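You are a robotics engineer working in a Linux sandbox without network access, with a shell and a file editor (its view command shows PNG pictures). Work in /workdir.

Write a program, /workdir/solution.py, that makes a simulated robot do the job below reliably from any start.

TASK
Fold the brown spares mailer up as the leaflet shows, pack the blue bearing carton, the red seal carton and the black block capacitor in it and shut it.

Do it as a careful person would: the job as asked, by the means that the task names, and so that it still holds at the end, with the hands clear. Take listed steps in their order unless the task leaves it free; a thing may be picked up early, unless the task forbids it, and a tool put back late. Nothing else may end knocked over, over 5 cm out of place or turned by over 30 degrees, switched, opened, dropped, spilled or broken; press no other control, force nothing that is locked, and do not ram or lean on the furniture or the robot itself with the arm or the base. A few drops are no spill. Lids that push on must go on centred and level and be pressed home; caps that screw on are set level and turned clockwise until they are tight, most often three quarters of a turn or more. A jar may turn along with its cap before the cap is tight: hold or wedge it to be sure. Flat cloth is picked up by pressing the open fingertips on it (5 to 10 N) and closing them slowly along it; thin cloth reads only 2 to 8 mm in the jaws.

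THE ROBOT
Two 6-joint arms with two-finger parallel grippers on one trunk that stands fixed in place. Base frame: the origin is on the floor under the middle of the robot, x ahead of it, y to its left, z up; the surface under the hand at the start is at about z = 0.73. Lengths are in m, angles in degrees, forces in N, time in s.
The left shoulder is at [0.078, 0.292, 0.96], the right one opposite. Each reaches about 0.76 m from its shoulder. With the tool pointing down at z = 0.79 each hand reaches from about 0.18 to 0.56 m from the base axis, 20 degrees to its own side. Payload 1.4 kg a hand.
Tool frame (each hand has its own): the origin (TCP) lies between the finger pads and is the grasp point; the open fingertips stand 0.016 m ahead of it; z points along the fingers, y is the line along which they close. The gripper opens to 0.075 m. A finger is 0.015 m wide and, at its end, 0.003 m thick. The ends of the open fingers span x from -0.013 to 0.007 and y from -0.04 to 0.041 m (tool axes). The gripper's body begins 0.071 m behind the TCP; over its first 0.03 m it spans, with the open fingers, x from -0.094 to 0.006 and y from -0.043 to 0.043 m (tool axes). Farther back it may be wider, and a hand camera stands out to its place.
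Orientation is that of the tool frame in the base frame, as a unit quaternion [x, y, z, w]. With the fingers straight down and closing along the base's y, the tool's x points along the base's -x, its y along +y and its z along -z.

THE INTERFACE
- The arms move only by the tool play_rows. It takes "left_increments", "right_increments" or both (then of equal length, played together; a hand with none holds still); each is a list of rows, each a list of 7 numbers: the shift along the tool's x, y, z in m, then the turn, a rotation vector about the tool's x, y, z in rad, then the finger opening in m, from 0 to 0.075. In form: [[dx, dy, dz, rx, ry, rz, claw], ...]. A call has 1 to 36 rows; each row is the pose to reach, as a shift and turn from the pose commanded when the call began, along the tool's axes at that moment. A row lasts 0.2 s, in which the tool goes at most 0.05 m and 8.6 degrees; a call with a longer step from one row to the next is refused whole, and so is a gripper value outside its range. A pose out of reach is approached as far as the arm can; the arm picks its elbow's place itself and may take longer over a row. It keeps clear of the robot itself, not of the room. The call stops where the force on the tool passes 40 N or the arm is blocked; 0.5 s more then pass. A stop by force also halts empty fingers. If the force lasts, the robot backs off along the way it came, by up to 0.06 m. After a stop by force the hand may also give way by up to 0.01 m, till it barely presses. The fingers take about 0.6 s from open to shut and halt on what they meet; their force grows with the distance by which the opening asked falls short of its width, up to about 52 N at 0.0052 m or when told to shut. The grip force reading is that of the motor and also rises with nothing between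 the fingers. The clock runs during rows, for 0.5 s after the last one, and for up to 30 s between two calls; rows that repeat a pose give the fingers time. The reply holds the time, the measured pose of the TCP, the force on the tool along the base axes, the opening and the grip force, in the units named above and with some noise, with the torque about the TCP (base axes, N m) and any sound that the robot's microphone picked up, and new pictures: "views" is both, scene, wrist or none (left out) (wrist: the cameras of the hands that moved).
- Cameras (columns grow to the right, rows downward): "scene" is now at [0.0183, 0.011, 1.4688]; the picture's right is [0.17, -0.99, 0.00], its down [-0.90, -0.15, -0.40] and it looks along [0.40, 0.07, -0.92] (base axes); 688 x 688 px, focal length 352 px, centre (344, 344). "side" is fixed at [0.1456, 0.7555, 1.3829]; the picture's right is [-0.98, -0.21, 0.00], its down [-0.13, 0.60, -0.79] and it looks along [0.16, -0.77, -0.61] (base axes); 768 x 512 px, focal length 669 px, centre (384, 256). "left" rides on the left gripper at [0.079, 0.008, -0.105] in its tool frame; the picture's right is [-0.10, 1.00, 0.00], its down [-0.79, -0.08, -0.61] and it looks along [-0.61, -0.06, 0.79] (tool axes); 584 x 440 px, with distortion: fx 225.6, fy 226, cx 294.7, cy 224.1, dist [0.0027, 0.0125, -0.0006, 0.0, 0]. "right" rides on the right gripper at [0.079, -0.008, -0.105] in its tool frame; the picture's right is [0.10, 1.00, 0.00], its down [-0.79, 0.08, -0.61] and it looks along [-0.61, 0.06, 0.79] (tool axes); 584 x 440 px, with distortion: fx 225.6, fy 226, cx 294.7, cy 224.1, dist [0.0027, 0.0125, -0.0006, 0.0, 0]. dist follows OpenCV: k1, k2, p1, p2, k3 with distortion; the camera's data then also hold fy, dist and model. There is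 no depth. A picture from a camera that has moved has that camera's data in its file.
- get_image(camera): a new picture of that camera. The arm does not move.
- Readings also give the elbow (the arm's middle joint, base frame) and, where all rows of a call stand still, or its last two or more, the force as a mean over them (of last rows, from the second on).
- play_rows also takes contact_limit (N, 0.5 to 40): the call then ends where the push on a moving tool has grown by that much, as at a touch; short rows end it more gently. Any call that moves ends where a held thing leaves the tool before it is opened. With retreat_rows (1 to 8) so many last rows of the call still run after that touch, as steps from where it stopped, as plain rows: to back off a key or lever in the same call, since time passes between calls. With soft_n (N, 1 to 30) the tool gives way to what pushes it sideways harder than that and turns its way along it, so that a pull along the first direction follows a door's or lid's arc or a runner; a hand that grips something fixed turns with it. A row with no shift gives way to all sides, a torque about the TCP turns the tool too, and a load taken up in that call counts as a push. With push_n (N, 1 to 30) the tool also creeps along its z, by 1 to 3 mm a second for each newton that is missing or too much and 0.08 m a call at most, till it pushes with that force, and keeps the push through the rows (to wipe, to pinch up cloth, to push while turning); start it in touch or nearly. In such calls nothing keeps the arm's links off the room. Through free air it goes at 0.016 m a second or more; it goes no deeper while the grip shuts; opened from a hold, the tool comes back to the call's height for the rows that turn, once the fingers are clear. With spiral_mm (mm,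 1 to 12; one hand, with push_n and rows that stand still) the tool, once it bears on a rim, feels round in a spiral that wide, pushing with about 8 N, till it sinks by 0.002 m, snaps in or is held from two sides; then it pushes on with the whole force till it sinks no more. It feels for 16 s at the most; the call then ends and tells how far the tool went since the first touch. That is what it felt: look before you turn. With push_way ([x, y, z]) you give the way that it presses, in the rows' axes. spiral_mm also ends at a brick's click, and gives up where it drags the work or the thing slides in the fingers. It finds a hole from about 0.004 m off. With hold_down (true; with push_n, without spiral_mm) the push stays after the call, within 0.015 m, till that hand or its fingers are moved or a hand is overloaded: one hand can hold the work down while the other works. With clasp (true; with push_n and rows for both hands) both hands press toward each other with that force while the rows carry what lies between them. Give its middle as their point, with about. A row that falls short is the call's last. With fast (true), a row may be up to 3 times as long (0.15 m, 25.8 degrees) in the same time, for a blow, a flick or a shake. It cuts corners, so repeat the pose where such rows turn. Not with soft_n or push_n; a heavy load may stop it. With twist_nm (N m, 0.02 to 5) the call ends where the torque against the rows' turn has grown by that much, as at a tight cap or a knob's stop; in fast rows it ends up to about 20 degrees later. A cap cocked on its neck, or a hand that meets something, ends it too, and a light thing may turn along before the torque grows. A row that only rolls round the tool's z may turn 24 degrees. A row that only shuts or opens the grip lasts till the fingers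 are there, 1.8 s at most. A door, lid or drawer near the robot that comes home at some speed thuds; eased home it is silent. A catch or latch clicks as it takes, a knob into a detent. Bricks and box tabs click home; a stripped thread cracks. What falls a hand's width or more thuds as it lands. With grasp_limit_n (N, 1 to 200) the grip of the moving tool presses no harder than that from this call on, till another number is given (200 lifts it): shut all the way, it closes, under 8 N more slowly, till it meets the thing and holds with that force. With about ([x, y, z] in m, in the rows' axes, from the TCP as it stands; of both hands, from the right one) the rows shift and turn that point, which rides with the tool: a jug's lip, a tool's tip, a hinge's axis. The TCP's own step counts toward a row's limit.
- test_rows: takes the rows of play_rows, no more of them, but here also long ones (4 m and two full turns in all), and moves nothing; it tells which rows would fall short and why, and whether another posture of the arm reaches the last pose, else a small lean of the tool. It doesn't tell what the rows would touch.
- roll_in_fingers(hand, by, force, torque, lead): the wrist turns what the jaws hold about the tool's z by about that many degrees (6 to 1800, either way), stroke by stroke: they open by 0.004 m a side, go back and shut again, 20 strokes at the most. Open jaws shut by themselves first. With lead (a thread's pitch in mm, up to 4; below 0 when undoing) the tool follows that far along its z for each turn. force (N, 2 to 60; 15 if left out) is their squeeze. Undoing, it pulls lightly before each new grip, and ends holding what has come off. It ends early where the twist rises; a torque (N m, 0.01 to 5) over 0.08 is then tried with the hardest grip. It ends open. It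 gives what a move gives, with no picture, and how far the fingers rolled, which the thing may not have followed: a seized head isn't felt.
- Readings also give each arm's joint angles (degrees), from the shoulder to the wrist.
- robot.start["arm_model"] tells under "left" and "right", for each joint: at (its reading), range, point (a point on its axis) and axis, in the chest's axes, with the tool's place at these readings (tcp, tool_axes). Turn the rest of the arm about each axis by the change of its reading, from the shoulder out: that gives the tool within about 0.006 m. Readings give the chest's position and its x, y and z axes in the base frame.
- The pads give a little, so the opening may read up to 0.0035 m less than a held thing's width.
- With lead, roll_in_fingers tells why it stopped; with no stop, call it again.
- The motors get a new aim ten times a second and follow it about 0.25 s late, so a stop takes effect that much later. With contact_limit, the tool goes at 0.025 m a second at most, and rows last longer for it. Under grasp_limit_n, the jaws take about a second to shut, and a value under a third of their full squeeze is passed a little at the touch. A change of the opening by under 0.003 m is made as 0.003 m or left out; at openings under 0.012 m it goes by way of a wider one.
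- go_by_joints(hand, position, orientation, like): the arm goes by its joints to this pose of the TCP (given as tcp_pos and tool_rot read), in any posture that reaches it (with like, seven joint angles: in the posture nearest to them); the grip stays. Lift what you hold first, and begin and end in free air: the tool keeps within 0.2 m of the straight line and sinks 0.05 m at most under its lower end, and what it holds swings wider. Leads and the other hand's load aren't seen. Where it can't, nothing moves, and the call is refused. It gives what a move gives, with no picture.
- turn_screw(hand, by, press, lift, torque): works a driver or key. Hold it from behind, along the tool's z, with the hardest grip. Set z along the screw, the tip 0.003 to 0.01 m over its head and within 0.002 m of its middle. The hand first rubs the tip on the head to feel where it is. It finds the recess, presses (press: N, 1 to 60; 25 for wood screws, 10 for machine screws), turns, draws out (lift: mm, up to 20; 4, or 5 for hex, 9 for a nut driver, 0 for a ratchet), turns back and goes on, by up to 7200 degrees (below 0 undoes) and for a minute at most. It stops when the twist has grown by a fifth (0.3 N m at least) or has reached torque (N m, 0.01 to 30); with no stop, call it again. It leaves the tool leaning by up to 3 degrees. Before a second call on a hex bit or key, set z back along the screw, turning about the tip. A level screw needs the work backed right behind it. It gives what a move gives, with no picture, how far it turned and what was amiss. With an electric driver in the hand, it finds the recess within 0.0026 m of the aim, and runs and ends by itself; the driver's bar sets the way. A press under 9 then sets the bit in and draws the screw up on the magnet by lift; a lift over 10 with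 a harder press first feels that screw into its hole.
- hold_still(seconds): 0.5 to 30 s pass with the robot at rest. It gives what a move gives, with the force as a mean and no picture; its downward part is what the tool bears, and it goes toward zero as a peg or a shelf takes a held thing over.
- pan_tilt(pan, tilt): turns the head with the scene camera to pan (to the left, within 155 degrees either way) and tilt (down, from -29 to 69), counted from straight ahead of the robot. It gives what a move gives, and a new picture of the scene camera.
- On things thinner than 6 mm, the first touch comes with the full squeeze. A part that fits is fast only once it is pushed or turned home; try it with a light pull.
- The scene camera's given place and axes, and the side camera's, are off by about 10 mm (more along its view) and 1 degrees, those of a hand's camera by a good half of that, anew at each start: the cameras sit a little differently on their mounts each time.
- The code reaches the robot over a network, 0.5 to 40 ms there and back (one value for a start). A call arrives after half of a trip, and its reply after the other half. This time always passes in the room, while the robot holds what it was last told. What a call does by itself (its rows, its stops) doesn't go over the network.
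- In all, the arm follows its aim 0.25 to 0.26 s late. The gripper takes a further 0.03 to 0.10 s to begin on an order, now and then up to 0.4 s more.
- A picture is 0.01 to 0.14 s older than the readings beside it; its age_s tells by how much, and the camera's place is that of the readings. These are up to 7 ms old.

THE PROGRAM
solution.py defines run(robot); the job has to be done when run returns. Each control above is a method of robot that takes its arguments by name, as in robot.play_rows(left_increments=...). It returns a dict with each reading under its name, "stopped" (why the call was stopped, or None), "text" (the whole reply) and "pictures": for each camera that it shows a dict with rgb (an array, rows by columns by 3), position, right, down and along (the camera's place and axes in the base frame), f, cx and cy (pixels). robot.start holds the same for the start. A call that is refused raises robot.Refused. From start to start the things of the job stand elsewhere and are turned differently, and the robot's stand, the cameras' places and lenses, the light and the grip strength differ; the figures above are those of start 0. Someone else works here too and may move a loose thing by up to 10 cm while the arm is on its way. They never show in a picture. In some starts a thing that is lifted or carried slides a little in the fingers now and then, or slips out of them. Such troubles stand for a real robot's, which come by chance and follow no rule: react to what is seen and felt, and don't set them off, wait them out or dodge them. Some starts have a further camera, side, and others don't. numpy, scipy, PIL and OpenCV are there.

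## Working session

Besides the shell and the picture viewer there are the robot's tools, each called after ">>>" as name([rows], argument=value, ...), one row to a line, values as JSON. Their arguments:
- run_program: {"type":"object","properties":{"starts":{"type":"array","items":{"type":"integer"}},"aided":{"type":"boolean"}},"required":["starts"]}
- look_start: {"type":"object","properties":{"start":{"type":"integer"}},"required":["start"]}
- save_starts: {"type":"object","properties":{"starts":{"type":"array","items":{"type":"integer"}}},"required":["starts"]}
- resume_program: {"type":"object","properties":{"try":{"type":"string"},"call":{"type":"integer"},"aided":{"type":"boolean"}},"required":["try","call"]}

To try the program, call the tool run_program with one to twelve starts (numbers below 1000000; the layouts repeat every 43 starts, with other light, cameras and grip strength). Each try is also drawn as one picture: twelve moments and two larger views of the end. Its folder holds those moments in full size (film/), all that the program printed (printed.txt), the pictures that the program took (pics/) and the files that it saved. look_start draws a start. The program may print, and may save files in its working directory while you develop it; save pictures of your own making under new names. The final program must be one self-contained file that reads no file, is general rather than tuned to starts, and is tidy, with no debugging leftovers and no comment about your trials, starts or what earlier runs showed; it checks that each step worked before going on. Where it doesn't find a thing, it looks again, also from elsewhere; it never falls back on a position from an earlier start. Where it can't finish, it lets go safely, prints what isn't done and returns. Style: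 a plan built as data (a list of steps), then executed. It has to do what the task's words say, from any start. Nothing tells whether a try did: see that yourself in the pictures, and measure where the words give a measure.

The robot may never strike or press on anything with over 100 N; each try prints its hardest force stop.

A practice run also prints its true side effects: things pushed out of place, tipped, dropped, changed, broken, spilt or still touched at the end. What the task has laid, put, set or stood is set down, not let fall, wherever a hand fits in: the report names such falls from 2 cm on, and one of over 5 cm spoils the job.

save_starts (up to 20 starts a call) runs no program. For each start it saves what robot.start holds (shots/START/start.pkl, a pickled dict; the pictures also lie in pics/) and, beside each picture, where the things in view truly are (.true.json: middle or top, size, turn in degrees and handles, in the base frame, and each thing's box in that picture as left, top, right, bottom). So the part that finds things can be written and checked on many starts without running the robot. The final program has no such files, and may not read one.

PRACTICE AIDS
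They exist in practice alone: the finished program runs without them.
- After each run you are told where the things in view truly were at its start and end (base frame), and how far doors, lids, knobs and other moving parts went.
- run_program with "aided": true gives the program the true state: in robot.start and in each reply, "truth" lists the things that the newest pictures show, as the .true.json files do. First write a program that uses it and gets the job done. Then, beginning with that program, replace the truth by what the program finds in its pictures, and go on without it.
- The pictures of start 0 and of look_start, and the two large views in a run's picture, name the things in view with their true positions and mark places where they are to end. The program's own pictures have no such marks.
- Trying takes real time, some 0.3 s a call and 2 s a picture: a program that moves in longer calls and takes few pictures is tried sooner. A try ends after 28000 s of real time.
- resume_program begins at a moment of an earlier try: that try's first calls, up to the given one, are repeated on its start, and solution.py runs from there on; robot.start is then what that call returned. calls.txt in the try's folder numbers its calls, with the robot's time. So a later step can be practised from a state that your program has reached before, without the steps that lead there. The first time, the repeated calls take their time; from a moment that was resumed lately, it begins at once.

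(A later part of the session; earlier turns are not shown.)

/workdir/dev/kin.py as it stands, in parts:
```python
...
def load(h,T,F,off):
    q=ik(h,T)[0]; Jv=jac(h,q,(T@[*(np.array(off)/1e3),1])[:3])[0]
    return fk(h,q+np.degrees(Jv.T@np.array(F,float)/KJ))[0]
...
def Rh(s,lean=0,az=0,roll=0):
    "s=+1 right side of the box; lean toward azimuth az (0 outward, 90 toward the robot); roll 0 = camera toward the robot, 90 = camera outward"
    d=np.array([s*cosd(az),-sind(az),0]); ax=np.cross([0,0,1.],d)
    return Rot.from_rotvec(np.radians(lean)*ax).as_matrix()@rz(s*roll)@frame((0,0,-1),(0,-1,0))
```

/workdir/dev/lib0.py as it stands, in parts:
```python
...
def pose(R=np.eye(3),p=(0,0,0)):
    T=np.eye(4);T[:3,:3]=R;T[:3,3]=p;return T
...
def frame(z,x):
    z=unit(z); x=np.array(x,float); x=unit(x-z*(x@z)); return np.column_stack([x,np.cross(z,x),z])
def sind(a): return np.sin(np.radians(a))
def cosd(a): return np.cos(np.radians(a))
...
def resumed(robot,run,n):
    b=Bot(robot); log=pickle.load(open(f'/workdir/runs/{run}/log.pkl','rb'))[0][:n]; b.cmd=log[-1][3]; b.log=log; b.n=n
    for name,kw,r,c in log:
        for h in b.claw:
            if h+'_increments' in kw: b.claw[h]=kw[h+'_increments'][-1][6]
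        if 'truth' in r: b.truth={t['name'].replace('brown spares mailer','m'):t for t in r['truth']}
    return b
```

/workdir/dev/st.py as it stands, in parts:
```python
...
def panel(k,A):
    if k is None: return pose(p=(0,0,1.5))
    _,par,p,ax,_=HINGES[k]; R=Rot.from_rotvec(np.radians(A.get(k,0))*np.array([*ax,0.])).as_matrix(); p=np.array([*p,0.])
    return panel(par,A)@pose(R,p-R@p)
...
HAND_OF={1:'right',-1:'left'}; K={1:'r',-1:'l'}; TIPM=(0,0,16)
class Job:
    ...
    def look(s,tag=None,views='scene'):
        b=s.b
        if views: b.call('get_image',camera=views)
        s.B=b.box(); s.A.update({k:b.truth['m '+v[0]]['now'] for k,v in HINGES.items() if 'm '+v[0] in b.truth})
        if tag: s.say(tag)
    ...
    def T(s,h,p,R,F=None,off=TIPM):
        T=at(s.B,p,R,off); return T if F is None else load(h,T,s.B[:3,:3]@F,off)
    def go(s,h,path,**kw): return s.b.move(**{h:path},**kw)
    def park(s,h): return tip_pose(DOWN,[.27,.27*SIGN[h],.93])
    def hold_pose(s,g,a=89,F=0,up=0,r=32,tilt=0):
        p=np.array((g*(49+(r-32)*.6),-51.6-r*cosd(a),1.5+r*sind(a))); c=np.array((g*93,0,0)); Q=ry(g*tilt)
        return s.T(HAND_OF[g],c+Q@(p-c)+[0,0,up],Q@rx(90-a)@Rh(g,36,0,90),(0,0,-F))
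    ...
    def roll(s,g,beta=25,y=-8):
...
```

```bash
cd /workdir; cat tools/sim.py; cat dev/e9.py dev/e12.py dev/e15.py dev/e19.py; ls runs/035_start29 runs/035_start29/film; ls start0/pics
```

```text
"""local stand-in for the robot and the mailer, from measured figures"""
exec(open('/workdir/tools/search.py').read())
Q0=np.array([0,0,13.76,-13.76,90,0])
PARTS={'f':('front wall','base',(0,-51.6,0),(-1,0,0),180),'b':('back wall','base',(0,51.6,0),(1,0,0),180),'lid':('lid','b',(0,114.5,0),(1,0,0),164),'tuck':('tuck flap','lid',(0,214,0),(1,0,0),155)}
for k,sx,n in(('l',-1,'left'),('r',1,'right')):
    a=(0,-sx,0)
    PARTS.update({'ef'+k:(n+' front ear','f',(sx*90,0,0),a,57),'eb'+k:(n+' back ear','b',(sx*90,0,0),a,57),'w'+k:(n+' lid wing','lid',(sx*82.2,0,0),a,91),
     'o'+k:(n+' outer wall','base',(sx*93.3,0,0),a,103),'t'+k:(n+' wall top','o'+k,(sx*156.3,0,0),a,98),'i'+k:(n+' inner wall','t'+k,(sx*163.1,0,0),a,96)})
def vec(v): return ' '.join(f'{x:.6g}' for x in np.ravel(v))
class Sim:
    class Refused(Exception): pass
    def __init__(s,B,A={},seed=0,err=0,items=(),rest=None,mu=.8,kc=1.43):
        rng=s.rng=np.random.default_rng(seed); meshes=[]
        def geom(n,v,**kw):
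            meshes.append(f'<mesh name="{n}" vertex="{vec(v/1e3)}"/>'); return f'<geom name="{n}" type="mesh" mesh="{n}" '+' '.join(f'{k}="{x}"' for k,x in kw.items())+'/>'
        arms=''
        for h,sg in SIGN.items():
            H=h[0].upper(); c=dict(contype=2 if sg>0 else 4,conaffinity=1+(4 if sg>0 else 2),mass=.01,friction='.5 .005 .0001')
            J=lambda i,ax:f'<joint name="{H}{i}" axis="{vec(ax)}" stiffness="{KJ[i]}" damping="{KJ[i]*.09}" armature="{KJ[i]*.003}" frictionloss="{(.5,.5,.5,.04,.04,.03)[i]}"/><inertial pos="0 0 0" mass=".2" diaginertia="1e-4 1e-4 1e-4"/>'
            fing=''.join(f'<body gravcomp="1"><joint name="{H}f{p}" type="slide" axis="0 {t} 0" armature="2" damping="150"/>'+''.join(geom(f'{H}.f{p}{i}',v*[1,t,1],**{**c,'friction':f'{mu} .004 .0001','condim':4}) for i,v in enumerate(FING))+'</body>' for p,t in(('p',1),('m',-1)))
            arms+=f'<body pos=".06 {.3*sg} .96" gravcomp="1">{J(0,(0,0,-sg))}<body pos=".02 0 0" gravcomp="1">{J(1,(0,1,0))}<body pos="0 0 .264" gravcomp="1">{J(2,(0,1,0))}{geom(H+".fore",ARM["fore"],**c)}<body pos="0 0 .2523" gravcomp="1">{J(3,(0,1,0))}'+''.join(geom(H+'.'+k,v+[0,0,73.9],**c) for k,v in L4.items())+f'<body pos="0 0 .0739" gravcomp="1">{J(4,(-sg,0,0))}<body gravcomp="1">{J(5,(0,0,-sg))}<body name="{H}" pos=".0442 0 .1663" gravcomp="1">'+''.join(geom(H+'.'+k,v,**c) for k,v in HAND.items())+fing+'</body>'*7
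        M=mailer(np.eye(4)); M['base']=(M['base'][0]*[91.8/93.3,1,1],0)
        for k in 'lr': M['i'+k]=(np.clip(M['i'+k][0],-221.5,221.5),0)
        card=dict(density=150,friction='.45 .005 .0001',contype=1,conaffinity=1)
        def tree(k):
            o=geom('M.'+k,M[k][0],**card)
            for n,(_,par,p,ax,w) in PARTS.items():
                if par==k: o+=f'<body name="{n}"><joint name="{n}" pos="{vec(np.array(p)/1e3)}" axis="{vec(ax)}" stiffness="{kc*w/1e3}" damping="{kc*w/1e3*.03}" armature="2e-5" range="-60 182"/>{tree(n)}</body>'
            return o
        its=''.join(f'<body name="{n}" pos="{p[0]} {p[1]} {.73+z[2]/2}" euler="0 0 {a}"><freejoint/><geom name="I.{n}" type="box" size="{vec(np.array(z)/2)}" mass=".04" friction=".5 .005 .0001"/></body>' for n,p,a,z in items)
        ex=''.join(f'<exclude body1="o{k}" body2="i{k}"/>' for k in 'lr')
        body=f'<body name="base"><freejoint name="box"/>{tree("base")}</body>'+its+arms+geom('beam',BEAM[0],contype=0,conaffinity=7)
        s.m=m=mujoco.MjModel.from_xml_string(f'<mujoco><option timestep=".002" integrator="implicitfast" cone="elliptic" impratio="50"><flag multiccd="enable"/></option><default><geom solref=".005 1" solimp=".95 .99 .001"/></default><asset>{"".join(meshes)}</asset><worldbody><geom name="table" type="plane" size="2 2 1" pos="0 0 .73" friction=".45 .005 .0001" conaffinity="7"/>{body}</worldbody><contact>{ex}</contact><equality>'+''.join(f'<joint joint1="{H}fp" joint2="{H}fm"/>' for H in 'LR')+'</equality></mujoco>')
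        s.d=d=mujoco.MjData(m); ad=lambda n:m.joint(n).qposadr[0]
        d.qpos[:7]=[*(B[:3,3]+[0,0,.0015]),*np.roll(Rot.from_matrix(B[:3,:3]).as_quat(),1)]
        s.ci=np.array([ad(k) for k in PARTS]); d.qpos[s.ci]=m.qpos_spring[s.ci]=np.radians([A.get(k,0) for k in PARTS])
        s.ji={h:np.array([ad(f'{h[0].upper()}{i}') for i in range(6)]) for h in SIGN}; s.fi={h:[m.joint(h[0].upper()+'f'+p) for p in 'pm'] for h in SIGN}
        s.E={h:pose(Rot.from_rotvec(np.radians(rng.normal(0,2*err,3))).as_matrix(),rng.normal(0,.002*err,3)*[1,1,.7]) for h in SIGN}
        s.cmd={h:tip_pose(DOWN,[.28,.25*g,.95]) for h,g in SIGN.items()}; s.claw={h:.075 for h in SIGN}; s.aim=dict(s.claw); s.lim={h:52 for h in SIGN}; s.items=items
        for h in SIGN:
            s.set(h,s.cmd[h]); d.qpos[s.ji[h]]=m.qpos_spring[s.ji[h]]
            for j in s.fi[h]: d.qpos[j.qposadr[0]]=.0375
        s.gn=[m.geom(i).name for i in range(m.ngeom)]; s.touch={}; s.hi=np.degrees(d.qpos[s.ci]); s.film=[]; s.F={h:np.zeros(3) for h in SIGN}; s.peak=0; s.latch={}
        mujoco.mj_forward(m,d); s.start=s.reply()
    def set(s,h,T):
        q=ik(h,T@s.E[h])[0]; s.m.qpos_spring[s.ji[h]]=np.radians(np.clip(q,LO,HI)-Q0)
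    def tool(s,h): b=s.d.body(h[0].upper()); return pose(b.xmat.reshape(3,3),b.xpos)
    def op(s,h): return sum(s.d.qpos[j.qposadr[0]] for j in s.fi[h])
    def ang(s): return dict(zip(PARTS,np.degrees(s.d.qpos[s.ci])))
    def box(s): b=s.d.body('base'); return pose(b.xmat.reshape(3,3),b.xpos)@pose(p=(0,0,-.0015))
    def tick(s):
        m,d=s.m,s.d
        for _ in range(5):
            for h in SIGN:
                s.aim[h]+=np.clip(s.claw[h]-s.aim[h],-.0005,.0005); f=np.clip(1e4*((s.aim[h] or -.003)-s.op(h)),-s.lim[h],40)
                if s.op(h)<=0: f=max(f,-2e4*s.op(h))
                for j in s.fi[h]: d.qfrc_applied[j.dofadr[0]]=f
            mujoco.mj_step(m,d,2)
        q=d.qpos[s.ci]; p=m.qpos_spring[s.ci]; y=np.radians(14.5); s.hi=np.maximum(s.hi,np.degrees(q))
        m.qpos_spring[s.ci]=np.where(q<p-y*1.5,p-.62*(p-y*1.5-q)*.2,np.maximum(p,.62*(q-y)))
        f6=np.zeros(6); F={h:np.zeros(3) for h in SIGN}; acc={}
        for i,c in enumerate(d.contact[:d.ncon]):
            a,b=s.gn[c.geom1],s.gn[c.geom2]
            if a[:2] not in('L.','R.') and b[:2] not in('L.','R.'): continue
            mujoco.mj_contactForce(m,d,i,f6); f=c.frame.reshape(3,3).T@f6[:3]; k=tuple(sorted((a,b),key=lambda n:n[:2] not in('L.','R.'))); acc[k]=acc.get(k,0)+f6[0]
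            for h in SIGN: H=h[0].upper()+'.'; F[h]+=f*((b[:2]==H)-(a[:2]==H))
        for k,f in acc.items(): s.touch[k]=max(s.touch.get(k,0),f)
        for h in SIGN: s.F[h]=.7*s.F[h]+.3*F[h]; s.peak=max(s.peak,np.linalg.norm(s.F[h]))
    def reply(s,stopped=None,**ex):
        r=dict(t=round(s.d.time,1),stopped=stopped,pictures={},**ex); B=s.box()
        for h in SIGN:
            T=s.tool(h)@inv(s.E[h]); r.update({h+'_tcp_pos':list(T[:3,3]),h+'_tool_rot':list(Rot.from_matrix(T[:3,:3]).as_quat()),h+'_opening':round(max(s.op(h),0),4),h+'_force':list((s.F[h]+s.rng.normal(0,.6,3)).round(1)),h+'_finger_force':round(-s.d.qfrc_applied[s.fi[h][0].dofadr[0]],1)})
        yaw=lambda R:round(np.degrees(np.arctan2(R[1,0],R[0,0])))
        r['truth']=[dict(name='m',centre=list((B[:3,3]+[0,0,.001]).round(3)),yaw=yaw(B),tilt=round(np.degrees(np.arccos(min(B[2,2],1)))))]+[dict(name='m '+PARTS[k][0],now=round(a,1)) for k,a in s.ang().items()]+[dict(name=n,centre=list(s.d.body(n).xpos.round(3)),yaw=yaw(s.d.body(n).xmat.reshape(3,3)),size=z) for n,_,_,z in s.items]
        return r
    def wait(s,t):
        for _ in range(int(t/.02)): s.tick()
    def hold_still(s,seconds): s.wait(seconds); return s.reply()
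    def get_image(s,camera): return s.reply()
    def pan_tilt(s,pan,tilt): return s.reply()
    def play_rows(s,left_increments=None,right_increments=None,grasp_limit_n=None,views=None):
        R={h:r for h,r in(('left',left_increments),('right',right_increments)) if r}; C={h:s.cmd[h] for h in R}; prev={h:np.zeros(6) for h in R}
        for h in R:
            if grasp_limit_n: s.lim[h]=min(52,grasp_limit_n)
        P=lambda h,v:C[h]@pose(Rot.from_rotvec(v[3:]).as_matrix(),v[:3])
        for i in range(len(next(iter(R.values())))):
            row={h:np.array(R[h][i][:6]) for h in R}; shut=False
            for h in R:
                if margin(h,P(h,row[h]))<-1: s.wait(.5); return s.reply(**{h+' hand out of reach':f'row {i+1} {ik(h,P(h,row[h]))}'})
                shut|=abs(s.claw[h]-R[h][i][6])>.002 and np.allclose(row[h],prev[h],atol=1e-6); s.claw[h]=R[h][i][6]
            for k in range(1,11):
                for h in R: s.cmd[h]=P(h,prev[h]+(row[h]-prev[h])*k/10); s.set(h,s.cmd[h])
                s.tick()
                if max(np.linalg.norm(s.F[h]) for h in R)>40 and k==10:
                    for h in R: s.cmd[h]=s.tool(h)@inv(s.E[h]); s.set(h,s.cmd[h])
                    s.wait(.5); return s.reply('force')
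            if shut: s.wait(.8)
            prev=row
        s.wait(.5); return s.reply()
    def parts(s):
        out={}; m,d=s.m,s.d
        for i,n in enumerate(s.gn):
            if n in('table','beam') or n.endswith('fore'): continue
            k=m.geom_dataid[i]; v=m.mesh_vert[m.mesh_vertadr[k]:m.mesh_vertadr[k]+m.mesh_vertnum[k]] if k>=0 else boxv(*[(-z,z) for z in m.geom_size[i]])
            out[n]=(v*1e3,pose(d.geom_xmat[i].reshape(3,3).copy(),d.geom_xpos[i].copy()))
        return out
    def snap(s): s.film.append((s.parts(),s.box()))
    def sheet(s,eye=(.35,-.5,.4),cols=4,size=(400,330),f=750,at=(0,.02,.07),last=12):
        save([draw(p,(B0@[*eye,1])[:3],(B0@[*at,1])[:3],size,f) for p,B in s.film[-last:] for B0 in[pose(rz(-90),[*B[:2,3],.73])]],cols)
    def hits(s,lim=.5):
        o=' '.join(f'{a}|{b[2:] if b[:2]=="M." else b}:{f:.0f}' for (a,b),f in sorted(s.touch.items()) if f>lim); s.touch={}; return o
def Rb(lean,tilt,side): return rx(tilt)@ry(side*lean)@frame((0,0,-1),(side,0,0))
def at(B,p,R,off): return B@pose(R,np.array(p)/1e3-R@np.array(off)/1e3)
def run(robot):
    b=Bot(robot); B=b.box()
    def fw(): return b.truth.get('m front wall',{}).get('now')
    def mf(h): return np.round(B[:3,:3].T@b.r.get(h+'_mean force',b.r[h+'_force']),1)
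    def pt(h,s): return ((inv(B)@b.meas(h)@[.0065,s*b.r[h+'_opening']/2,.016,1])[:3]*1e3).round(1)
    def st(*a): print(*a,'wall',fw(),'O',pt('left',-1),'I',pt('left',1),'F',mf('left'),'op',b.r['left_opening'],b.r['left_finger_force'])
    b.move(left=(tip_pose(DOWN,[.3,.25,.9]),0.075),right=(tip_pose(DOWN,[.3,-.25,.9]),0.025),views='scene')
    X=-76; mid=(6.5,0,16); Rl=lambda t:Rb(22,t,-1)
    def U(a,t,r=48,d=0): return at(B,(78,-51.6-r*cosd(a)-(1.5+d)*sind(a),1.5+r*sind(a)-(1.5+d)*cosd(a)),Rb(28,t,1),(0,12.5,16))
    Ur=lambda y,z:at(B,(78,y,z),Rb(28,30,1),(6.5,12.5,16))
    b.move(left=[at(B,(X,-81,40),Rl(2.3),mid),at(B,(X,-81,8),Rl(2.3),mid)],right=[Ur(-135,60),Ur(-130,15)])
    b.move(left=[at(B,(X,-80,0),Rl(2.3),mid),load('left',at(B,(X,-80,-1),Rl(2.3),mid),(0,0,-18),mid)],right=[Ur(-130,8),Ur(-130,0)],v=.02,hold=3,views='both'); st('down'); print('R',pt('right',1),mf('right')); zr=pt('right',1)[2]; b.move(right=Ur(-130,zr+2))
    M=b.meas('left'); I0=pt('left',1)
    b.move(left=load('left',M,(0,0,-20),(6.5,18,16)),v=.03,hold=2); st('shift')
    b.move(left=(None,0.0),hold=6,grasp_limit_n=9); st('squeeze')
    RM=B[:3,:3].T@M[:3,:3]
    def I(t,op): off=(6.5,op/2,16); return load('left',at(B,pt('left',1)*[1,1,0]+[0,0,I0[2]],rx(-t)@RM,off),(0,0,-18),off)
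    for t in (1,5,9.5):
        b.move(left=I(t,b.r['left_opening']*1e3),w=15,hold=3,views='both' if t>8 else 'scene'); st(t)
    if fw()<5: b.save(); return
    B=b.box()
    b.move(right=[Ur(-124,zr+2.5),Ur(-109,zr+2.5)],v=.03,hold=2,views='both'); print('under',pt('right',1),mf('right'),fw())
    Fa=lambda T,a,N=2,F=3:press('right',T,B[:3,:3]@[0,N*cosd(a)+F*sind(a),F*cosd(a)-N*sind(a)])
    b.move(right=Fa(U(18,30,57),18,3,2),v=.03,hold=2,views='both'); print('lift',pt('right',1),mf('right'),fw())
    if fw()<13: b.save(); return
    b.move(left=(I(4,75),.075),grasp_limit_n=200,hold=2,views='scene'); st('open')
    for a,r in ((30,55),(45,48),(60,45)):
        b.move(right=[Fa(U(a-8,30,r+3),a-8),Fa(U(a,30,r),a)],v=.04,hold=3,views='both'); o=[a,fw(),mf('right')]
        b.move(right=U(max(a-28,12),30,r+5),v=.04,hold=3,views='scene'); print(*o,'|',fw(),mf('right'))
    b.move(right=Fa(U(65,25,45),65),v=.04,hold=1,views='scene'); st('held')
    def P(a,F=8): return load('left',at(B,(X,-51.6,3),Rl(90-a),mid),(0,0,-F),mid)
    b.move(left=(P(80,10),0.03),v=.03,hold=1); b.move(right=[(U(65,25,50),.06),U(65,25,90),Ur(-120,150)],views='scene'); st('R away')
    b.move(left=(None,0.0),hold=3,views='both'); st('pinch')
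    for a in (90,105,120,135):
        b.move(left=[(P(a),0.0)],hold=3,views='both'); st(a)
        b.move(left=P(a-25),hold=3,views='scene'); st(' back'); b.move(left=(pose(p=(0,0,.012))@b.cmd['left'],.04),hold=3,views='scene'); print('  rest',fw())
        b.move(left=(None,0.),hold=3)
    b.move(left=(None,.05),hold=3); b.call('hold_still',seconds=10); b.call('get_image',camera='scene'); print('later',fw()); b.angles()
    b.save()
def Rb(lean,tilt,side): return rx(tilt)@ry(side*lean)@frame((0,0,-1),(side,0,0))
def at(B,p,R,off): return B@pose(R,np.array(p)/1e3-R@np.array(off)/1e3)
def run(robot):
    b=resumed(robot,'022_start29',9); B=b.box(); S={'left':-1,'right':1}
    def fw(): return b.truth.get('m front wall',{}).get('now')
    def mf(h): return np.round(B[:3,:3].T@b.r.get(h+'_mean force',b.r[h+'_force']),1)
    def pt(h,s): return ((inv(B)@b.meas(h)@[.0065,s*b.r[h+'_opening']/2,.016,1])[:3]*1e3).round(1)
    def st(h,*a): print(h[0],*a,'wall',fw(),'O',pt(h,S[h]),'I',pt(h,-S[h]),'F',mf(h),'op',b.r[h+'_opening'],b.r[h+'_finger_force'],'box',b.truth['m']['centre'],b.truth['m']['yaw'],b.truth['m']['tilt'])
    def I(h,p,t,op,P):
        off=(6.5,-S[h]*op/2,16); return load(h,at(B,p,Rb(22 if h=='left' else 28,-t,S[h]),off),(0,0,-P),off)
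    r='right'; l='left'
    b.move(right=[(pose(p=(0,0,.03))@b.cmd[r],.075),I(r,(78,-45,30),-2,75,0),I(r,(78,-45,10),-2,75,0)],grasp_limit_n=200)
    b.move(right=[I(r,(78,-45,2),-1,75,0),I(r,(78,-45,1),-1,75,16)],v=.02,hold=2,views='scene'); st(r,'down'); z0=pt(r,-1)[2]
    b.move(right=(None,0.),hold=2,grasp_limit_n=9,views='both'); st(r,'squeeze')
    b.move(left=[(None,.075)],grasp_limit_n=200); b.move(left=I(l,(-76,-45,60),0,75,0),views='scene'); st(r,'L off')
    p=pt(r,-1)*[1,1,0]+[0,0,z0]
    for t in (10,20,30,10,40,15,50,25):
        b.move(right=I(r,p,t,b.r['right_opening']*1e3,18),w=20,hold=3,views='both' if t in(30,50) else 'scene'); st(r,t)
        if fw()<3: b.save(); return
    b.move(right=(None,.075),grasp_limit_n=200,hold=2,views='both'); st(r,'open')
    b.save()
def at(B,p,R,off): return B@pose(R,np.array(p)/1e3-R@np.array(off)/1e3)
def Rs(lean,tilt=0): return rx(tilt)@ry(lean)@frame((0,0,-1),(0,-1,0))
def run(robot):
    b=resumed(robot,'028_start29',74); b.call('get_image',camera='scene'); B=b.box(); r='right'; l='left'
    def g(n): return b.truth.get('m '+n,{}).get('now')
    def mf(h): return np.round(B[:3,:3].T@b.r.get(h+'_mean force',b.r[h+'_force']),1)
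    def pt(h): return ((inv(B)@b.meas(h)@[0,0,.016,1])[:3]*1e3).round(1)
    def st(*a): print(*a,'wall',g('front wall'),'ear',g('right front ear'),pt(r),'F',mf(r),b.truth['m']['centre'],b.truth['m']['yaw'],b.truth['m']['tilt'])
    tip=(0,0,16); R=Rs(35)
    def W(a,rad=50,d=5): return np.array((72,-51.6-rad*cosd(a)-d*sind(a),1.5+rad*sind(a)-d*cosd(a)))
    S=lambda p,F=(0,0,0):load(r,at(B,p,R,tip),B[:3,:3]@F,tip)
    st('start')
    b.move(right=[(pose(p=(0,0,.03))@b.cmd[r],0),S((90,-130,100)),S((72,-125,40))])
    b.move(left=[(at(B,(-35,30,100),Rs(0),tip),.075),at(B,(-35,30,12),Rs(0),tip)])
    b.move(left=load(l,at(B,(-35,30,1),Rs(0),tip),(0,0,-24),tip),v=.02,hold=2); print('pin',pt(l),mf(l))
    for a in (115,130,145,160):
        f=lambda a:min(9,(a-55)*.16)*np.array([0,sind(a),cosd(a)])
        b.move(right=[S(W(q),f(q)) for q in np.arange(70,a+1,15)],v=.06,hold=2,views='both'); st(a)
        b.move(right=[S(W(q,d=8),f(q)*.5) for q in np.arange(a-15,54,-15)]+[S((72,-125,40))],v=.05,hold=1,views='scene'); st('  rest')
def run(robot):
    b=resumed(robot,'031_start29',94); J=Job(b)
    J.go('left',J.hold_pose(-1,88)); J.carry(-1,.31); J.back(-1,152,72); J.carry(-1,.385,F=14)
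    J.back_ear(1); J.front_ear(1); J.go('right',J.park('right'))
    J.swap(1); J.back_ear(-1); J.front_ear(-1)
runs/035_start29:
calls.txt
film
film.png
log.pkl
pics
printed.txt
solution.py

runs/035_start29/film:
00_257s.png
01_287s.png
02_319s.png
03_335s.png
04_339s.png
05_343s.png
06_346s.png
07_350s.png
08_364s.png
09_367s.png
10_389s.png
11_389s.png
000_left.json
000_left.png
000_right.json
000_right.png
000_scene.json
000_scene.png
000_side.json
000_side.png
```

View /workdir/start0/pics/000_scene.png

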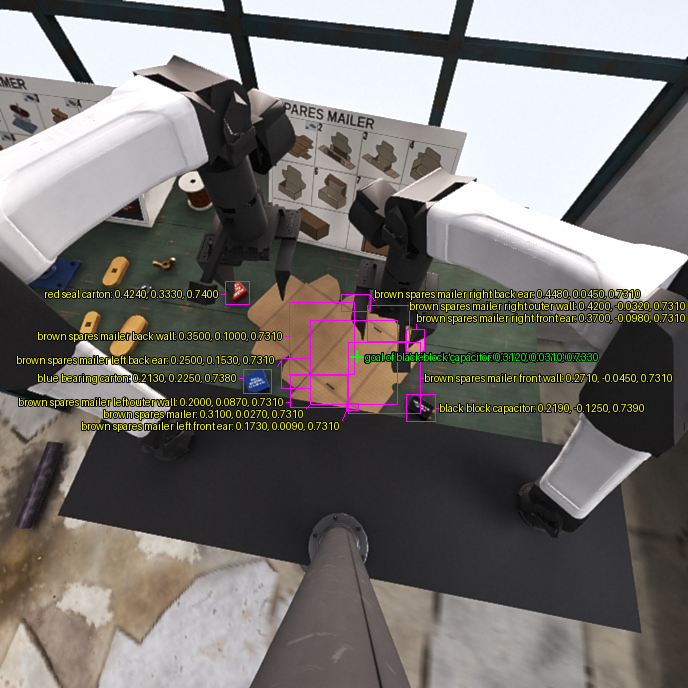

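```bash
cd /workdir; cat > dev/e21.py <<'E'
def run(robot):
    b=resumed(robot,'035_start29',183); J=Job(b); h='left'; R=Rh(-1,57,0,0)
    J.go(h,[J.T(h,(-200,100,30),R),J.T(h,(-260,30,110),R)]); J.look('out')
    J.roll(-1)
E
cat dev/lib0.py dev/kin.py dev/st.py dev/e21.py > solution.py
```

```text
(no output)
```

>>> resume_program(try="035_start29", call=183, aided=true)

```text
start 29: the program ran to its end; ended at 410 s after 30 calls; force stops 0; side effects: pk mailer front is still touched; picture: runs/036_start29/film.png
truly, at the start (base frame, m): brown spares mailer middle [0.42, -0.002, 0.731], turned -89.0 degrees; blue bearing carton middle [0.528, 0.243, 0.738], turned 72.0 degrees; brown spares mailer inside top [0.424, -0.002, 0.733], turned -89.0 degrees; red seal carton middle [0.53, 0.33, 0.74], turned -118.0 degrees; black block capacitor middle [0.648, -0.285, 0.739], turned 131.0 degrees; brown spares mailer right front ear middle [0.341, -0.116, 0.731], turned to -0.0 degrees (shut 90.0, open 0.0); brown spares mailer right wall top middle [0.424, -0.161, 0.731], turned to -0.0 degrees (shut 90.0, open 0.0); brown spares mailer right outer wall middle [0.423, -0.127, 0.731], turned to -0.0 degrees (shut 90.0, open 0.0); brown spares mailer right inner wall middle [0.425, -0.195, 0.731], turned to -0.0 degrees (shut 90.0, open 0.0); brown spares mailer right back ear middle [0.504, -0.112, 0.731], turned to 0.0 degrees (shut 90.0, open 0.0); brown spares mailer front wall middle [0.337, -0.004, 0.731], turned to 0.0 degrees (shut 90.0, open 0.0); brown spares mailer back wall middle [0.503, 0.001, 0.731], turned to -0.0 degrees (shut 90.0, open 0.0); brown spares mailer right lid wing middle [0.587, -0.102, 0.731], turned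 to 0.0 degrees (shut 90.0, open 0.0); large former block middle [0.42, 0.49, 0.736], turned -8.0 degrees; brown spares mailer left front ear middle [0.335, 0.109, 0.731], turned to -0.0 degrees (shut 90.0, open 0.0); brown spares mailer lid middle [0.584, 0.003, 0.731], turned to -0.0 degrees (shut 90.0, open 0.0)
truly, at the end (base frame, m): brown spares mailer middle [0.384, -0.012, 0.731], turned -95.0 degrees; blue bearing carton middle [0.528, 0.243, 0.738], turned 72.0 degrees; brown spares mailer inside top [0.388, -0.013, 0.733], turned -95.0 degrees; red seal carton middle [0.53, 0.33, 0.74], turned -118.0 degrees; black block capacitor middle [0.648, -0.285, 0.739], turned 131.0 degrees; brown spares mailer right front ear middle [0.346, -0.106, 0.762], turned to 73.2 degrees (shut 90.0, open 0.0); brown spares mailer front wall middle [0.332, -0.008, 0.763], turned to 89.0 degrees (shut 90.0, open 0.0); brown spares mailer right outer wall middle [0.374, -0.137, 0.732], turned to 0.7 degrees (shut 90.0, open 0.0); brown spares mailer right back ear middle [0.421, -0.114, 0.768], turned to 69.0 degrees (shut 90.0, open 0.0); brown spares mailer right wall top middle [0.371, -0.172, 0.732], turned to 1.1 degrees (shut 90.0, open 0.0); brown spares mailer back wall middle [0.449, -0.018, 0.76], turned to 65.2 degrees (shut 90.0, open 0.0); brown spares mailer right inner wall middle [0.368, -0.205, 0.734], turned to 0.3 degrees (shut 90.0, open 0.0); brown spares mailer left front ear middle [0.363, 0.082, 0.762], turned to 85.2 degrees (shut 90.0, open 0.0); brown spares mailer right lid wing middle [0.474, -0.125, 0.834], turned to 0.3 degrees (shut 90.0, open 0.0); brown spares mailer lid middle [0.483, -0.02, 0.834], turned to -0.3 degrees (shut 90.0,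 open 0.0); brown spares mailer left inner wall middle [0.394, 0.099, 0.804], turned to 63.4 degrees (shut 90.0, open 0.0)
truly, parts that move: brown spares mailer right front ear turns from 90 (shut) to 0 (open) degrees: -0 at the start, -0 to 73.3 on the way, 73.2 at the end; brown spares mailer right wall top turns from 90 (shut) to 0 (open) degrees: -0 at the start, -0 to 1.1 on the way, 1.1 at the end; brown spares mailer right outer wall turns from 90 (shut) to 0 (open) degrees: -0 at the start, -0 to 11 on the way, 0.7 at the end; brown spares mailer right inner wall turns from 90 (shut) to 0 (open) degrees: -0 at the start, -0 to 0.3 on the way, 0.3 at the end; brown spares mailer right back ear turns from 90 (shut) to 0 (open) degrees: 0 at the start, 0 to 69.1 on the way, 69 at the end; brown spares mailer front wall turns from 90 (shut) to 0 (open) degrees: 0 at the start, 0 to 90.2 on the way, 89 at the end; brown spares mailer back wall turns from 90 (shut) to 0 (open) degrees: -0 at the start, -0 to 92.9 on the way, 65.2 at the end; brown spares mailer right lid wing turns from 90 (shut) to 0 (open) degrees: 0 at the start, 0 to 0.3 on the way, 0.3 at the end
186 out f=90 b=71 ebl=72 wl=17 efr=73 ebr=69 efl=80 | 0.383 -0.004 0.732 -93.0 0 | l[-259   31  108][0 0 0] r[ 52 -54  30][ 5 -2 22] 
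188 lifted f=80 b=70 ebl=72 wl=17 efr=73 ebr=69 or=11 efl=80 | 0.386 -0.006 0.758 -94.0 14 | l[-261  -16   13][-1  0  1] r[ 58 -55  51][-1  0  0] 
190 under f=80 b=70 ebl=72 wl=17 efr=73 ebr=69 or=11 efl=80 | 0.386 -0.006 0.758 -94.0 14 | l[-197  -13   12][ 0  2 -1] r[ 58 -55  51][0 1 0] 
192 down f=89 b=69 ebl=72 wl=17 ol=11 tl=7 efr=73 ebr=69 efl=80 il=6 | 0.384 -0.014 0.731 -94.0 0 | l[-203  -12   21][0 0 0] r[ 51 -56  30][ 8 -2 18] 
194 (178, 55) f=89 b=69 ebl=72 wl=17 ol=17 tl=19 efr=73 ebr=69 efl=80 il=15 | 0.384 -0.014 0.731 -95.0 0 | l[-181  -12   49][-2  0  0] r[ 52 -55  30][ 6 -1 19] 
196 (155, 82) f=89 b=69 ebl=72 wl=17 ol=44 tl=13 efr=73 ebr=69 efl=84 il=8 | 0.384 -0.014 0.731 -95.0 0 | l[-164   -8   70][-2  0  0] r[ 52 -55  30][ 7 -1 20] 
198 (122, 97) f=89 b=69 ebl=78 wl=17 ol=67 tl=12 efr=73 ebr=69 efl=87 il=8 | 0.384 -0.014 0.731 -95.0 0 | l[-145   -3   80][-1  1 -1] r[ 52 -55  30][ 6 -1 18] 
200 (88, 94) f=89 b=69 ebl=90 wl=17 ol=90 tl=12 efr=73 ebr=69 efl=90 il=7 | 0.384 -0.014 0.731 -95.0 0 | l[-124   -1   79][-1  1  1] r[ 52 -55  30][ 5 -2 19] 
202 (68, 74) f=89 b=69 ebl=90 wl=17 ol=90 tl=58 efr=73 ebr=69 efl=90 il=19 | 0.384 -0.013 0.731 -95.0 0 | l[-108   -5   68][-2 -2  6] r[ 53 -55  30][ 6 -1 17] 
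204 (58, 50) f=89 b=69 ebl=90 wl=17 ol=90 tl=56 efr=73 ebr=69 efl=90 il=63 | 0.384 -0.013 0.731 -95.0 0 | l[-94  -4  51][ 0 -1  2] r[ 53 -55  30][ 4 -2 19] 
206 (54, 28) f=89 b=65 ebl=88 wl=17 ol=87 tl=56 efr=73 ebr=69 efl=89 il=83 | 0.384 -0.013 0.731 -95.0 0 | l[-89  -5  29][0 0 1] r[ 53 -55  30][ 5 -2 19] 
208 (52, 14) f=89 b=65 ebl=88 wl=17 ol=87 tl=58 efr=73 ebr=69 efl=89 il=87 | 0.384 -0.013 0.731 -95.0 0 | l[-89  -6  14][0 0 0] r[ 53 -55  30][ 5 -2 19] 
0.0083
210 pinched f=89 b=65 ebl=90 wl=17 ol=90 tl=57 efr=73 ebr=69 efl=90 il=122 | 0.384 -0.012 0.732 -95.0 0 | l[-90  -7  13][1 1 0] r[ 53 -55  30][ 3 -2 18] 
213 away f=89 b=65 ebl=90 wl=17 ol=90 tl=57 efr=73 ebr=69 efl=85 il=63 | 0.384 -0.012 0.731 -95.0 0 | l[-273 -137  198][-1  1  0] r[ 53 -55  30][ 4 -1 20]
```

View /workdir/runs/036_start29/film.png

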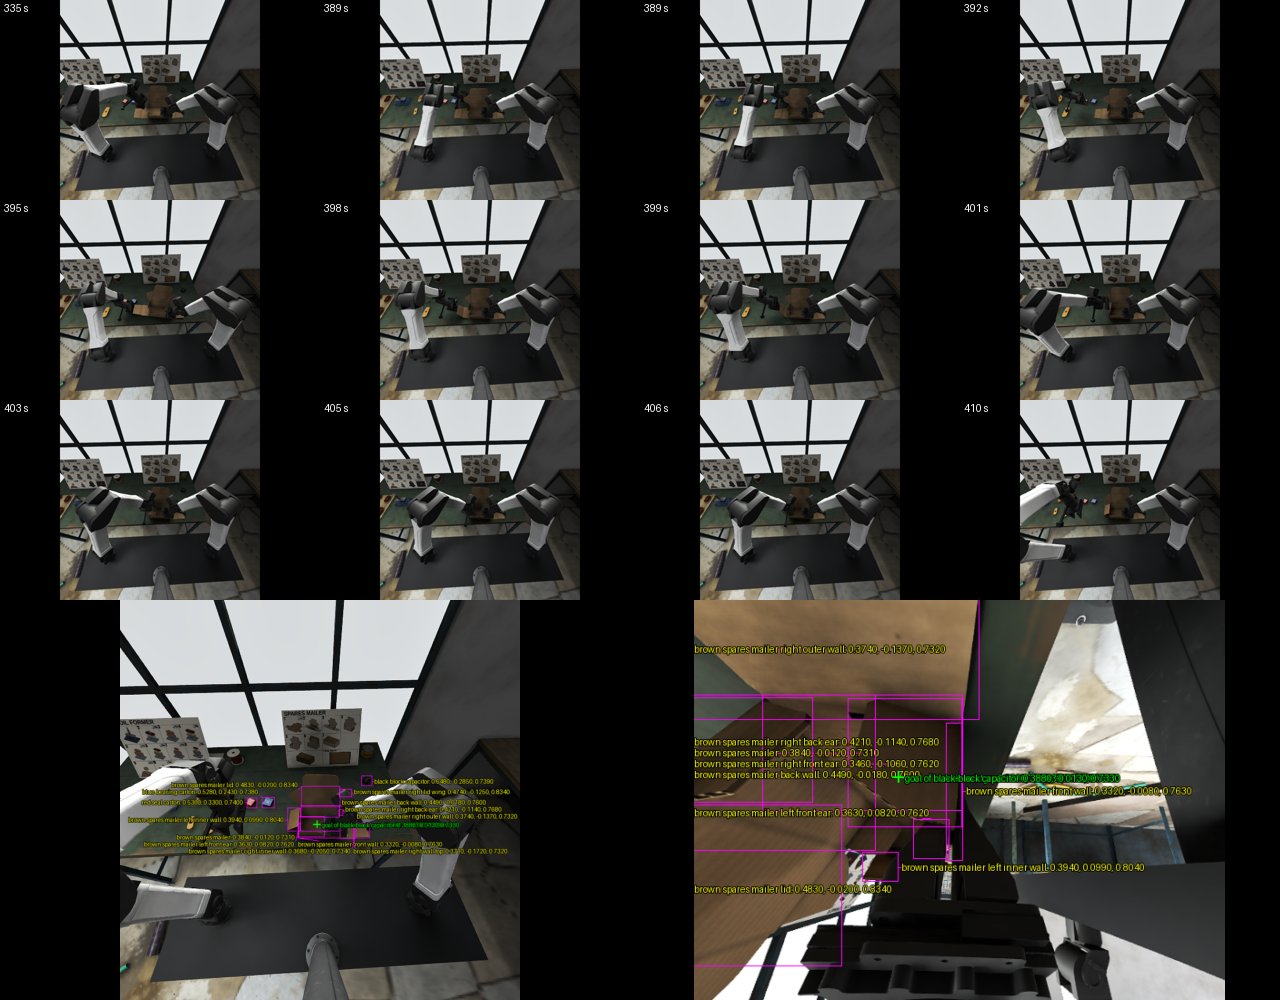

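```bash
cd /workdir; cat >> dev/st.py <<'E'
    def ear_grip(s,g,b,e,phi=38,d=0,F=0,t=28,r=30):
        k='eb'+K[g]; P=panel(k,{'b':b,k:e}); z=P[:3,:3]@[-g*sind(phi),-cosd(phi),0]; x=P[:3,:3]@[g*cosd(phi),-sind(phi),0]
        return s.T(HAND_OF[g],(P@[g*(90+t),51.6+r,0,1])[:3]-d*z,frame(z,x),(0,0,-F))
    def erect(s,g,top=94):
        h=HAND_OF[g]; b,e=s.A['b'],s.A['eb'+K[g]]
        s.go(h,[(s.ear_grip(g,b,e,d=70),.04),s.ear_grip(g,b,e)]); s.look('at ear'); s.go(h,(None,0.),grasp_limit_n=200); s.look('ear held')
        s.go(h,[s.ear_grip(g,b+(top-b)*u,e+(82-e)*u,F=6*u) for u in (.33,.66,1)],v=.05,hold=1); s.look('erect')
    def unerect(s,g):
        h=HAND_OF[g]; s.go(h,(None,.03)); s.go(h,[s.ear_grip(g,88,80,d=70),s.park(h)]); s.look('ear off')
E
cat > dev/e21.py <<'E'
def run(robot):
    b=resumed(robot,'036_start29',209); J=Job(b); h='left'
    J.go(h,(None,0.),grasp_limit_n=15); J.look('light')
    J.go('right',J.hold_pose(1)); J.go('right',(None,.04)); J.go('right',J.hold_pose(1,r=110)); J.look('front free')
    J.erect(1)
    T=b.cmd[h]
    for F in (8,16,24):
        J.go(h,load(h,pose(p=(0,0,-.004))@T,(0,0,-F),TIPM),v=.02,hold=2); J.look(f'drag {F}')
    J.go(h,T); J.go(h,(None,.016)); J.look('open'); J.go(h,(None,0.),grasp_limit_n=200); J.look('pinch')
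    J.unerect(1); J.go(h,(None,.04)); J.look('open')
E
cat dev/lib0.py dev/kin.py dev/st.py dev/e21.py > solution.py
```

```text
(no output)
```

>>> resume_program(try="036_start29", call=209, aided=true)

```text
start 29: the program ran to its end; ended at 430 s after 29 calls; force stops 0; side effects: pk mailer left inner is still touched; picture: runs/037_start29/film.png
truly, at the start (base frame, m): brown spares mailer middle [0.42, -0.002, 0.731], turned -89.0 degrees; blue bearing carton middle [0.528, 0.243, 0.738], turned 72.0 degrees; brown spares mailer inside top [0.424, -0.002, 0.733], turned -89.0 degrees; red seal carton middle [0.53, 0.33, 0.74], turned -118.0 degrees; black block capacitor middle [0.648, -0.285, 0.739], turned 131.0 degrees; brown spares mailer right front ear middle [0.341, -0.116, 0.731], turned to -0.0 degrees (shut 90.0, open 0.0); brown spares mailer right wall top middle [0.424, -0.161, 0.731], turned to -0.0 degrees (shut 90.0, open 0.0); brown spares mailer right outer wall middle [0.423, -0.127, 0.731], turned to -0.0 degrees (shut 90.0, open 0.0); brown spares mailer right inner wall middle [0.425, -0.195, 0.731], turned to -0.0 degrees (shut 90.0, open 0.0); brown spares mailer right back ear middle [0.504, -0.112, 0.731], turned to 0.0 degrees (shut 90.0, open 0.0); brown spares mailer front wall middle [0.337, -0.004, 0.731], turned to 0.0 degrees (shut 90.0, open 0.0); brown spares mailer back wall middle [0.503, 0.001, 0.731], turned to -0.0 degrees (shut 90.0, open 0.0); brown spares mailer right lid wing middle [0.587, -0.102, 0.731], turned to 0.0 degrees (shut 90.0, open 0.0); large former block middle [0.42, 0.49, 0.736], turned -8.0 degrees; brown spares mailer left front ear middle [0.335, 0.109, 0.731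], turned to -0.0 degrees (shut 90.0, open 0.0); brown spares mailer lid middle [0.584, 0.003, 0.731], turned to -0.0 degrees (shut 90.0, open 0.0)
truly, at the end (base frame, m): brown spares mailer middle [0.378, -0.003, 0.731], turned -98.0 degrees; brown spares mailer inside top [0.382, -0.003, 0.733], turned -98.0 degrees; red seal carton middle [0.53, 0.33, 0.74], turned -118.0 degrees; black block capacitor middle [0.648, -0.285, 0.739], turned 131.0 degrees; brown spares mailer left inner wall middle [0.389, 0.071, 0.772], turned to 106.3 degrees (shut 90.0, open 0.0); brown spares mailer left outer wall middle [0.391, 0.09, 0.763], turned to 89.1 degrees (shut 90.0, open 0.0); brown spares mailer left front ear middle [0.353, 0.092, 0.767], turned to 89.1 degrees (shut 90.0, open 0.0); brown spares mailer left wall top middle [0.391, 0.088, 0.797], turned to 46.4 degrees (shut 90.0, open 0.0); brown spares mailer left back ear middle [0.434, 0.08, 0.768], turned to 89.1 degrees (shut 90.0, open 0.0); brown spares mailer front wall middle [0.318, 0.006, 0.761], turned to 72.9 degrees (shut 90.0, open 0.0); brown spares mailer back wall middle [0.442, -0.012, 0.76], turned to 65.3 degrees (shut 90.0, open 0.0); brown spares mailer left lid wing middle [0.485, 0.087, 0.837], turned to 17.1 degrees (shut 90.0, open 0.0); brown spares mailer lid middle [0.477, -0.017, 0.834], turned to -1.3 degrees (shut 90.0, open 0.0); brown spares mailer right front ear middle [0.325, -0.093, 0.767], turned to 73.1 degrees (shut 90.0, open 0.0); brown spares mailer right back ear middle [0.409, -0.106, 0.768], turned to 69.1 degrees (shut 90.0, open 0.0); brown spares mailer right outer wall middle [0.36, -0.126, 0.732], turned to 0.1 degrees (shut 90.0, open 0.0)
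truly, parts that move: brown spares mailer right front ear turns from 90 (shut) to 0 (open) degrees: -0 at the start, -0 to 73.3 on the way, 73.1 at the end; brown spares mailer right wall top turns from 90 (shut) to 0 (open) degrees: -0 at the start, -0 to 1.1 on the way, 1.1 at the end; brown spares mailer right outer wall turns from 90 (shut) to 0 (open) degrees: -0 at the start, -0 to 11 on the way, 0.1 at the end; brown spares mailer right inner wall turns from 90 (shut) to 0 (open) degrees: -0 at the start, -0 to 0.3 on the way, 0.3 at the end; brown spares mailer right back ear turns from 90 (shut) to 0 (open) degrees: 0 at the start, 0 to 85.5 on the way, 69.1 at the end; brown spares mailer front wall turns from 90 (shut) to 0 (open) degrees: 0 at the start, 0 to 90 on the way, 72.9 at the end; brown spares mailer back wall turns from 90 (shut) to 0 (open) degrees: -0 at the start, -0 to 71 on the way, 65.3 at the end; brown spares mailer right lid wing turns from 90 (shut) to 0 (open) degrees: 0 at the start, -8 to 0.3 on the way, -1.4 at the end
212 light f=89 b=65 efl=90 ebl=90 wl=17 ol=90 tl=58 il=121 efr=73 ebr=69 | 0.384 -0.012 0.732 -95.0 0 | l[-91  -6  13][ 0 -1  0] r[ 53 -55  30][ 3 -2 16] 
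216 front free f=89 b=65 efl=90 ebl=90 wl=17 ol=90 tl=59 il=120 efr=73 ebr=69 | 0.384 -0.012 0.732 -95.0 0 | l[-91  -7  13][-1  0 -1] r[ 95 -56 111][ 0  1 -1] 
218 at ear f=89 b=65 efl=90 ebl=90 wl=17 ol=90 tl=59 il=120 efr=73 ebr=69 wr=-8 | 0.383 -0.012 0.732 -95.0 0 | l[-91  -6  13][-1  0  0] r[101  47  41][2 0 3] 
220 ear held f=89 b=65 efl=90 ebl=90 wl=17 ol=90 tl=59 il=120 efr=73 ebr=71 wr=-7 | 0.384 -0.013 0.732 -95.0 0 | l[-91  -6  13][ 0 -1  0] r[95 44 42][1 0 3] 
222 erect f=89 b=65 efl=90 ebl=90 wl=17 ol=90 tl=60 il=120 efr=73 ebr=85 | 0.379 -0.013 0.732 -97.0 0 | l[-92  -7  13][ 0 -1  2] r[86 45 40][2 5 8] 
224 drag 8 f=89 b=66 efl=90 ebl=90 wl=17 ol=90 tl=60 il=120 efr=73 ebr=85 | 0.378 -0.013 0.731 -97.0 0 | l[-92  -7  11][-1 -2 18] r[86 46 40][3 4 7] 
226 drag 16 f=89 b=66 efl=90 ebl=90 wl=17 ol=90 tl=60 il=120 efr=73 ebr=85 | 0.378 -0.013 0.731 -97.0 0 | l[-93  -8  10][-1 -3 22] r[86 46 40][2 5 8] 
228 drag 24 f=89 b=66 efl=90 ebl=90 wl=17 ol=90 tl=60 il=120 efr=73 ebr=85 | 0.378 -0.013 0.731 -97.0 0 | l[-93 -10   6][ 0  0 21] r[86 46 40][ 2  3 10] 
231 open f=78 b=66 efl=90 ebl=90 wl=17 ol=90 tl=54 il=118 efr=73 ebr=85 | 0.377 -0.012 0.732 -97.0 0 | l[-90  -6  12][ 2  0 -1] r[86 47 40][1 1 8] 
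233 pinch f=78 b=66 efl=90 ebl=90 wl=17 ol=90 tl=57 il=122 efr=73 ebr=85 | 0.377 -0.012 0.732 -96.0 0 | l[-92  -5  12][1 1 0] r[87 45 40][0 2 9] 
236 ear off f=78 b=66 efl=90 ebl=90 wl=17 ol=90 tl=57 il=122 efr=73 ebr=69 | 0.377 -0.012 0.732 -97.0 0 | l[-92  -6  12][0 0 1] r[270 -76 201][ 0  0 -1] 
238 open f=73 b=65 efl=89 ebl=89 wl=17 ol=89 tl=46 il=106 efr=73 ebr=69 | 0.378 -0.003 0.731 -98.0 0 | l[-81  -5  13][0 0 1] r[280 -71 201][0 1 0]
```

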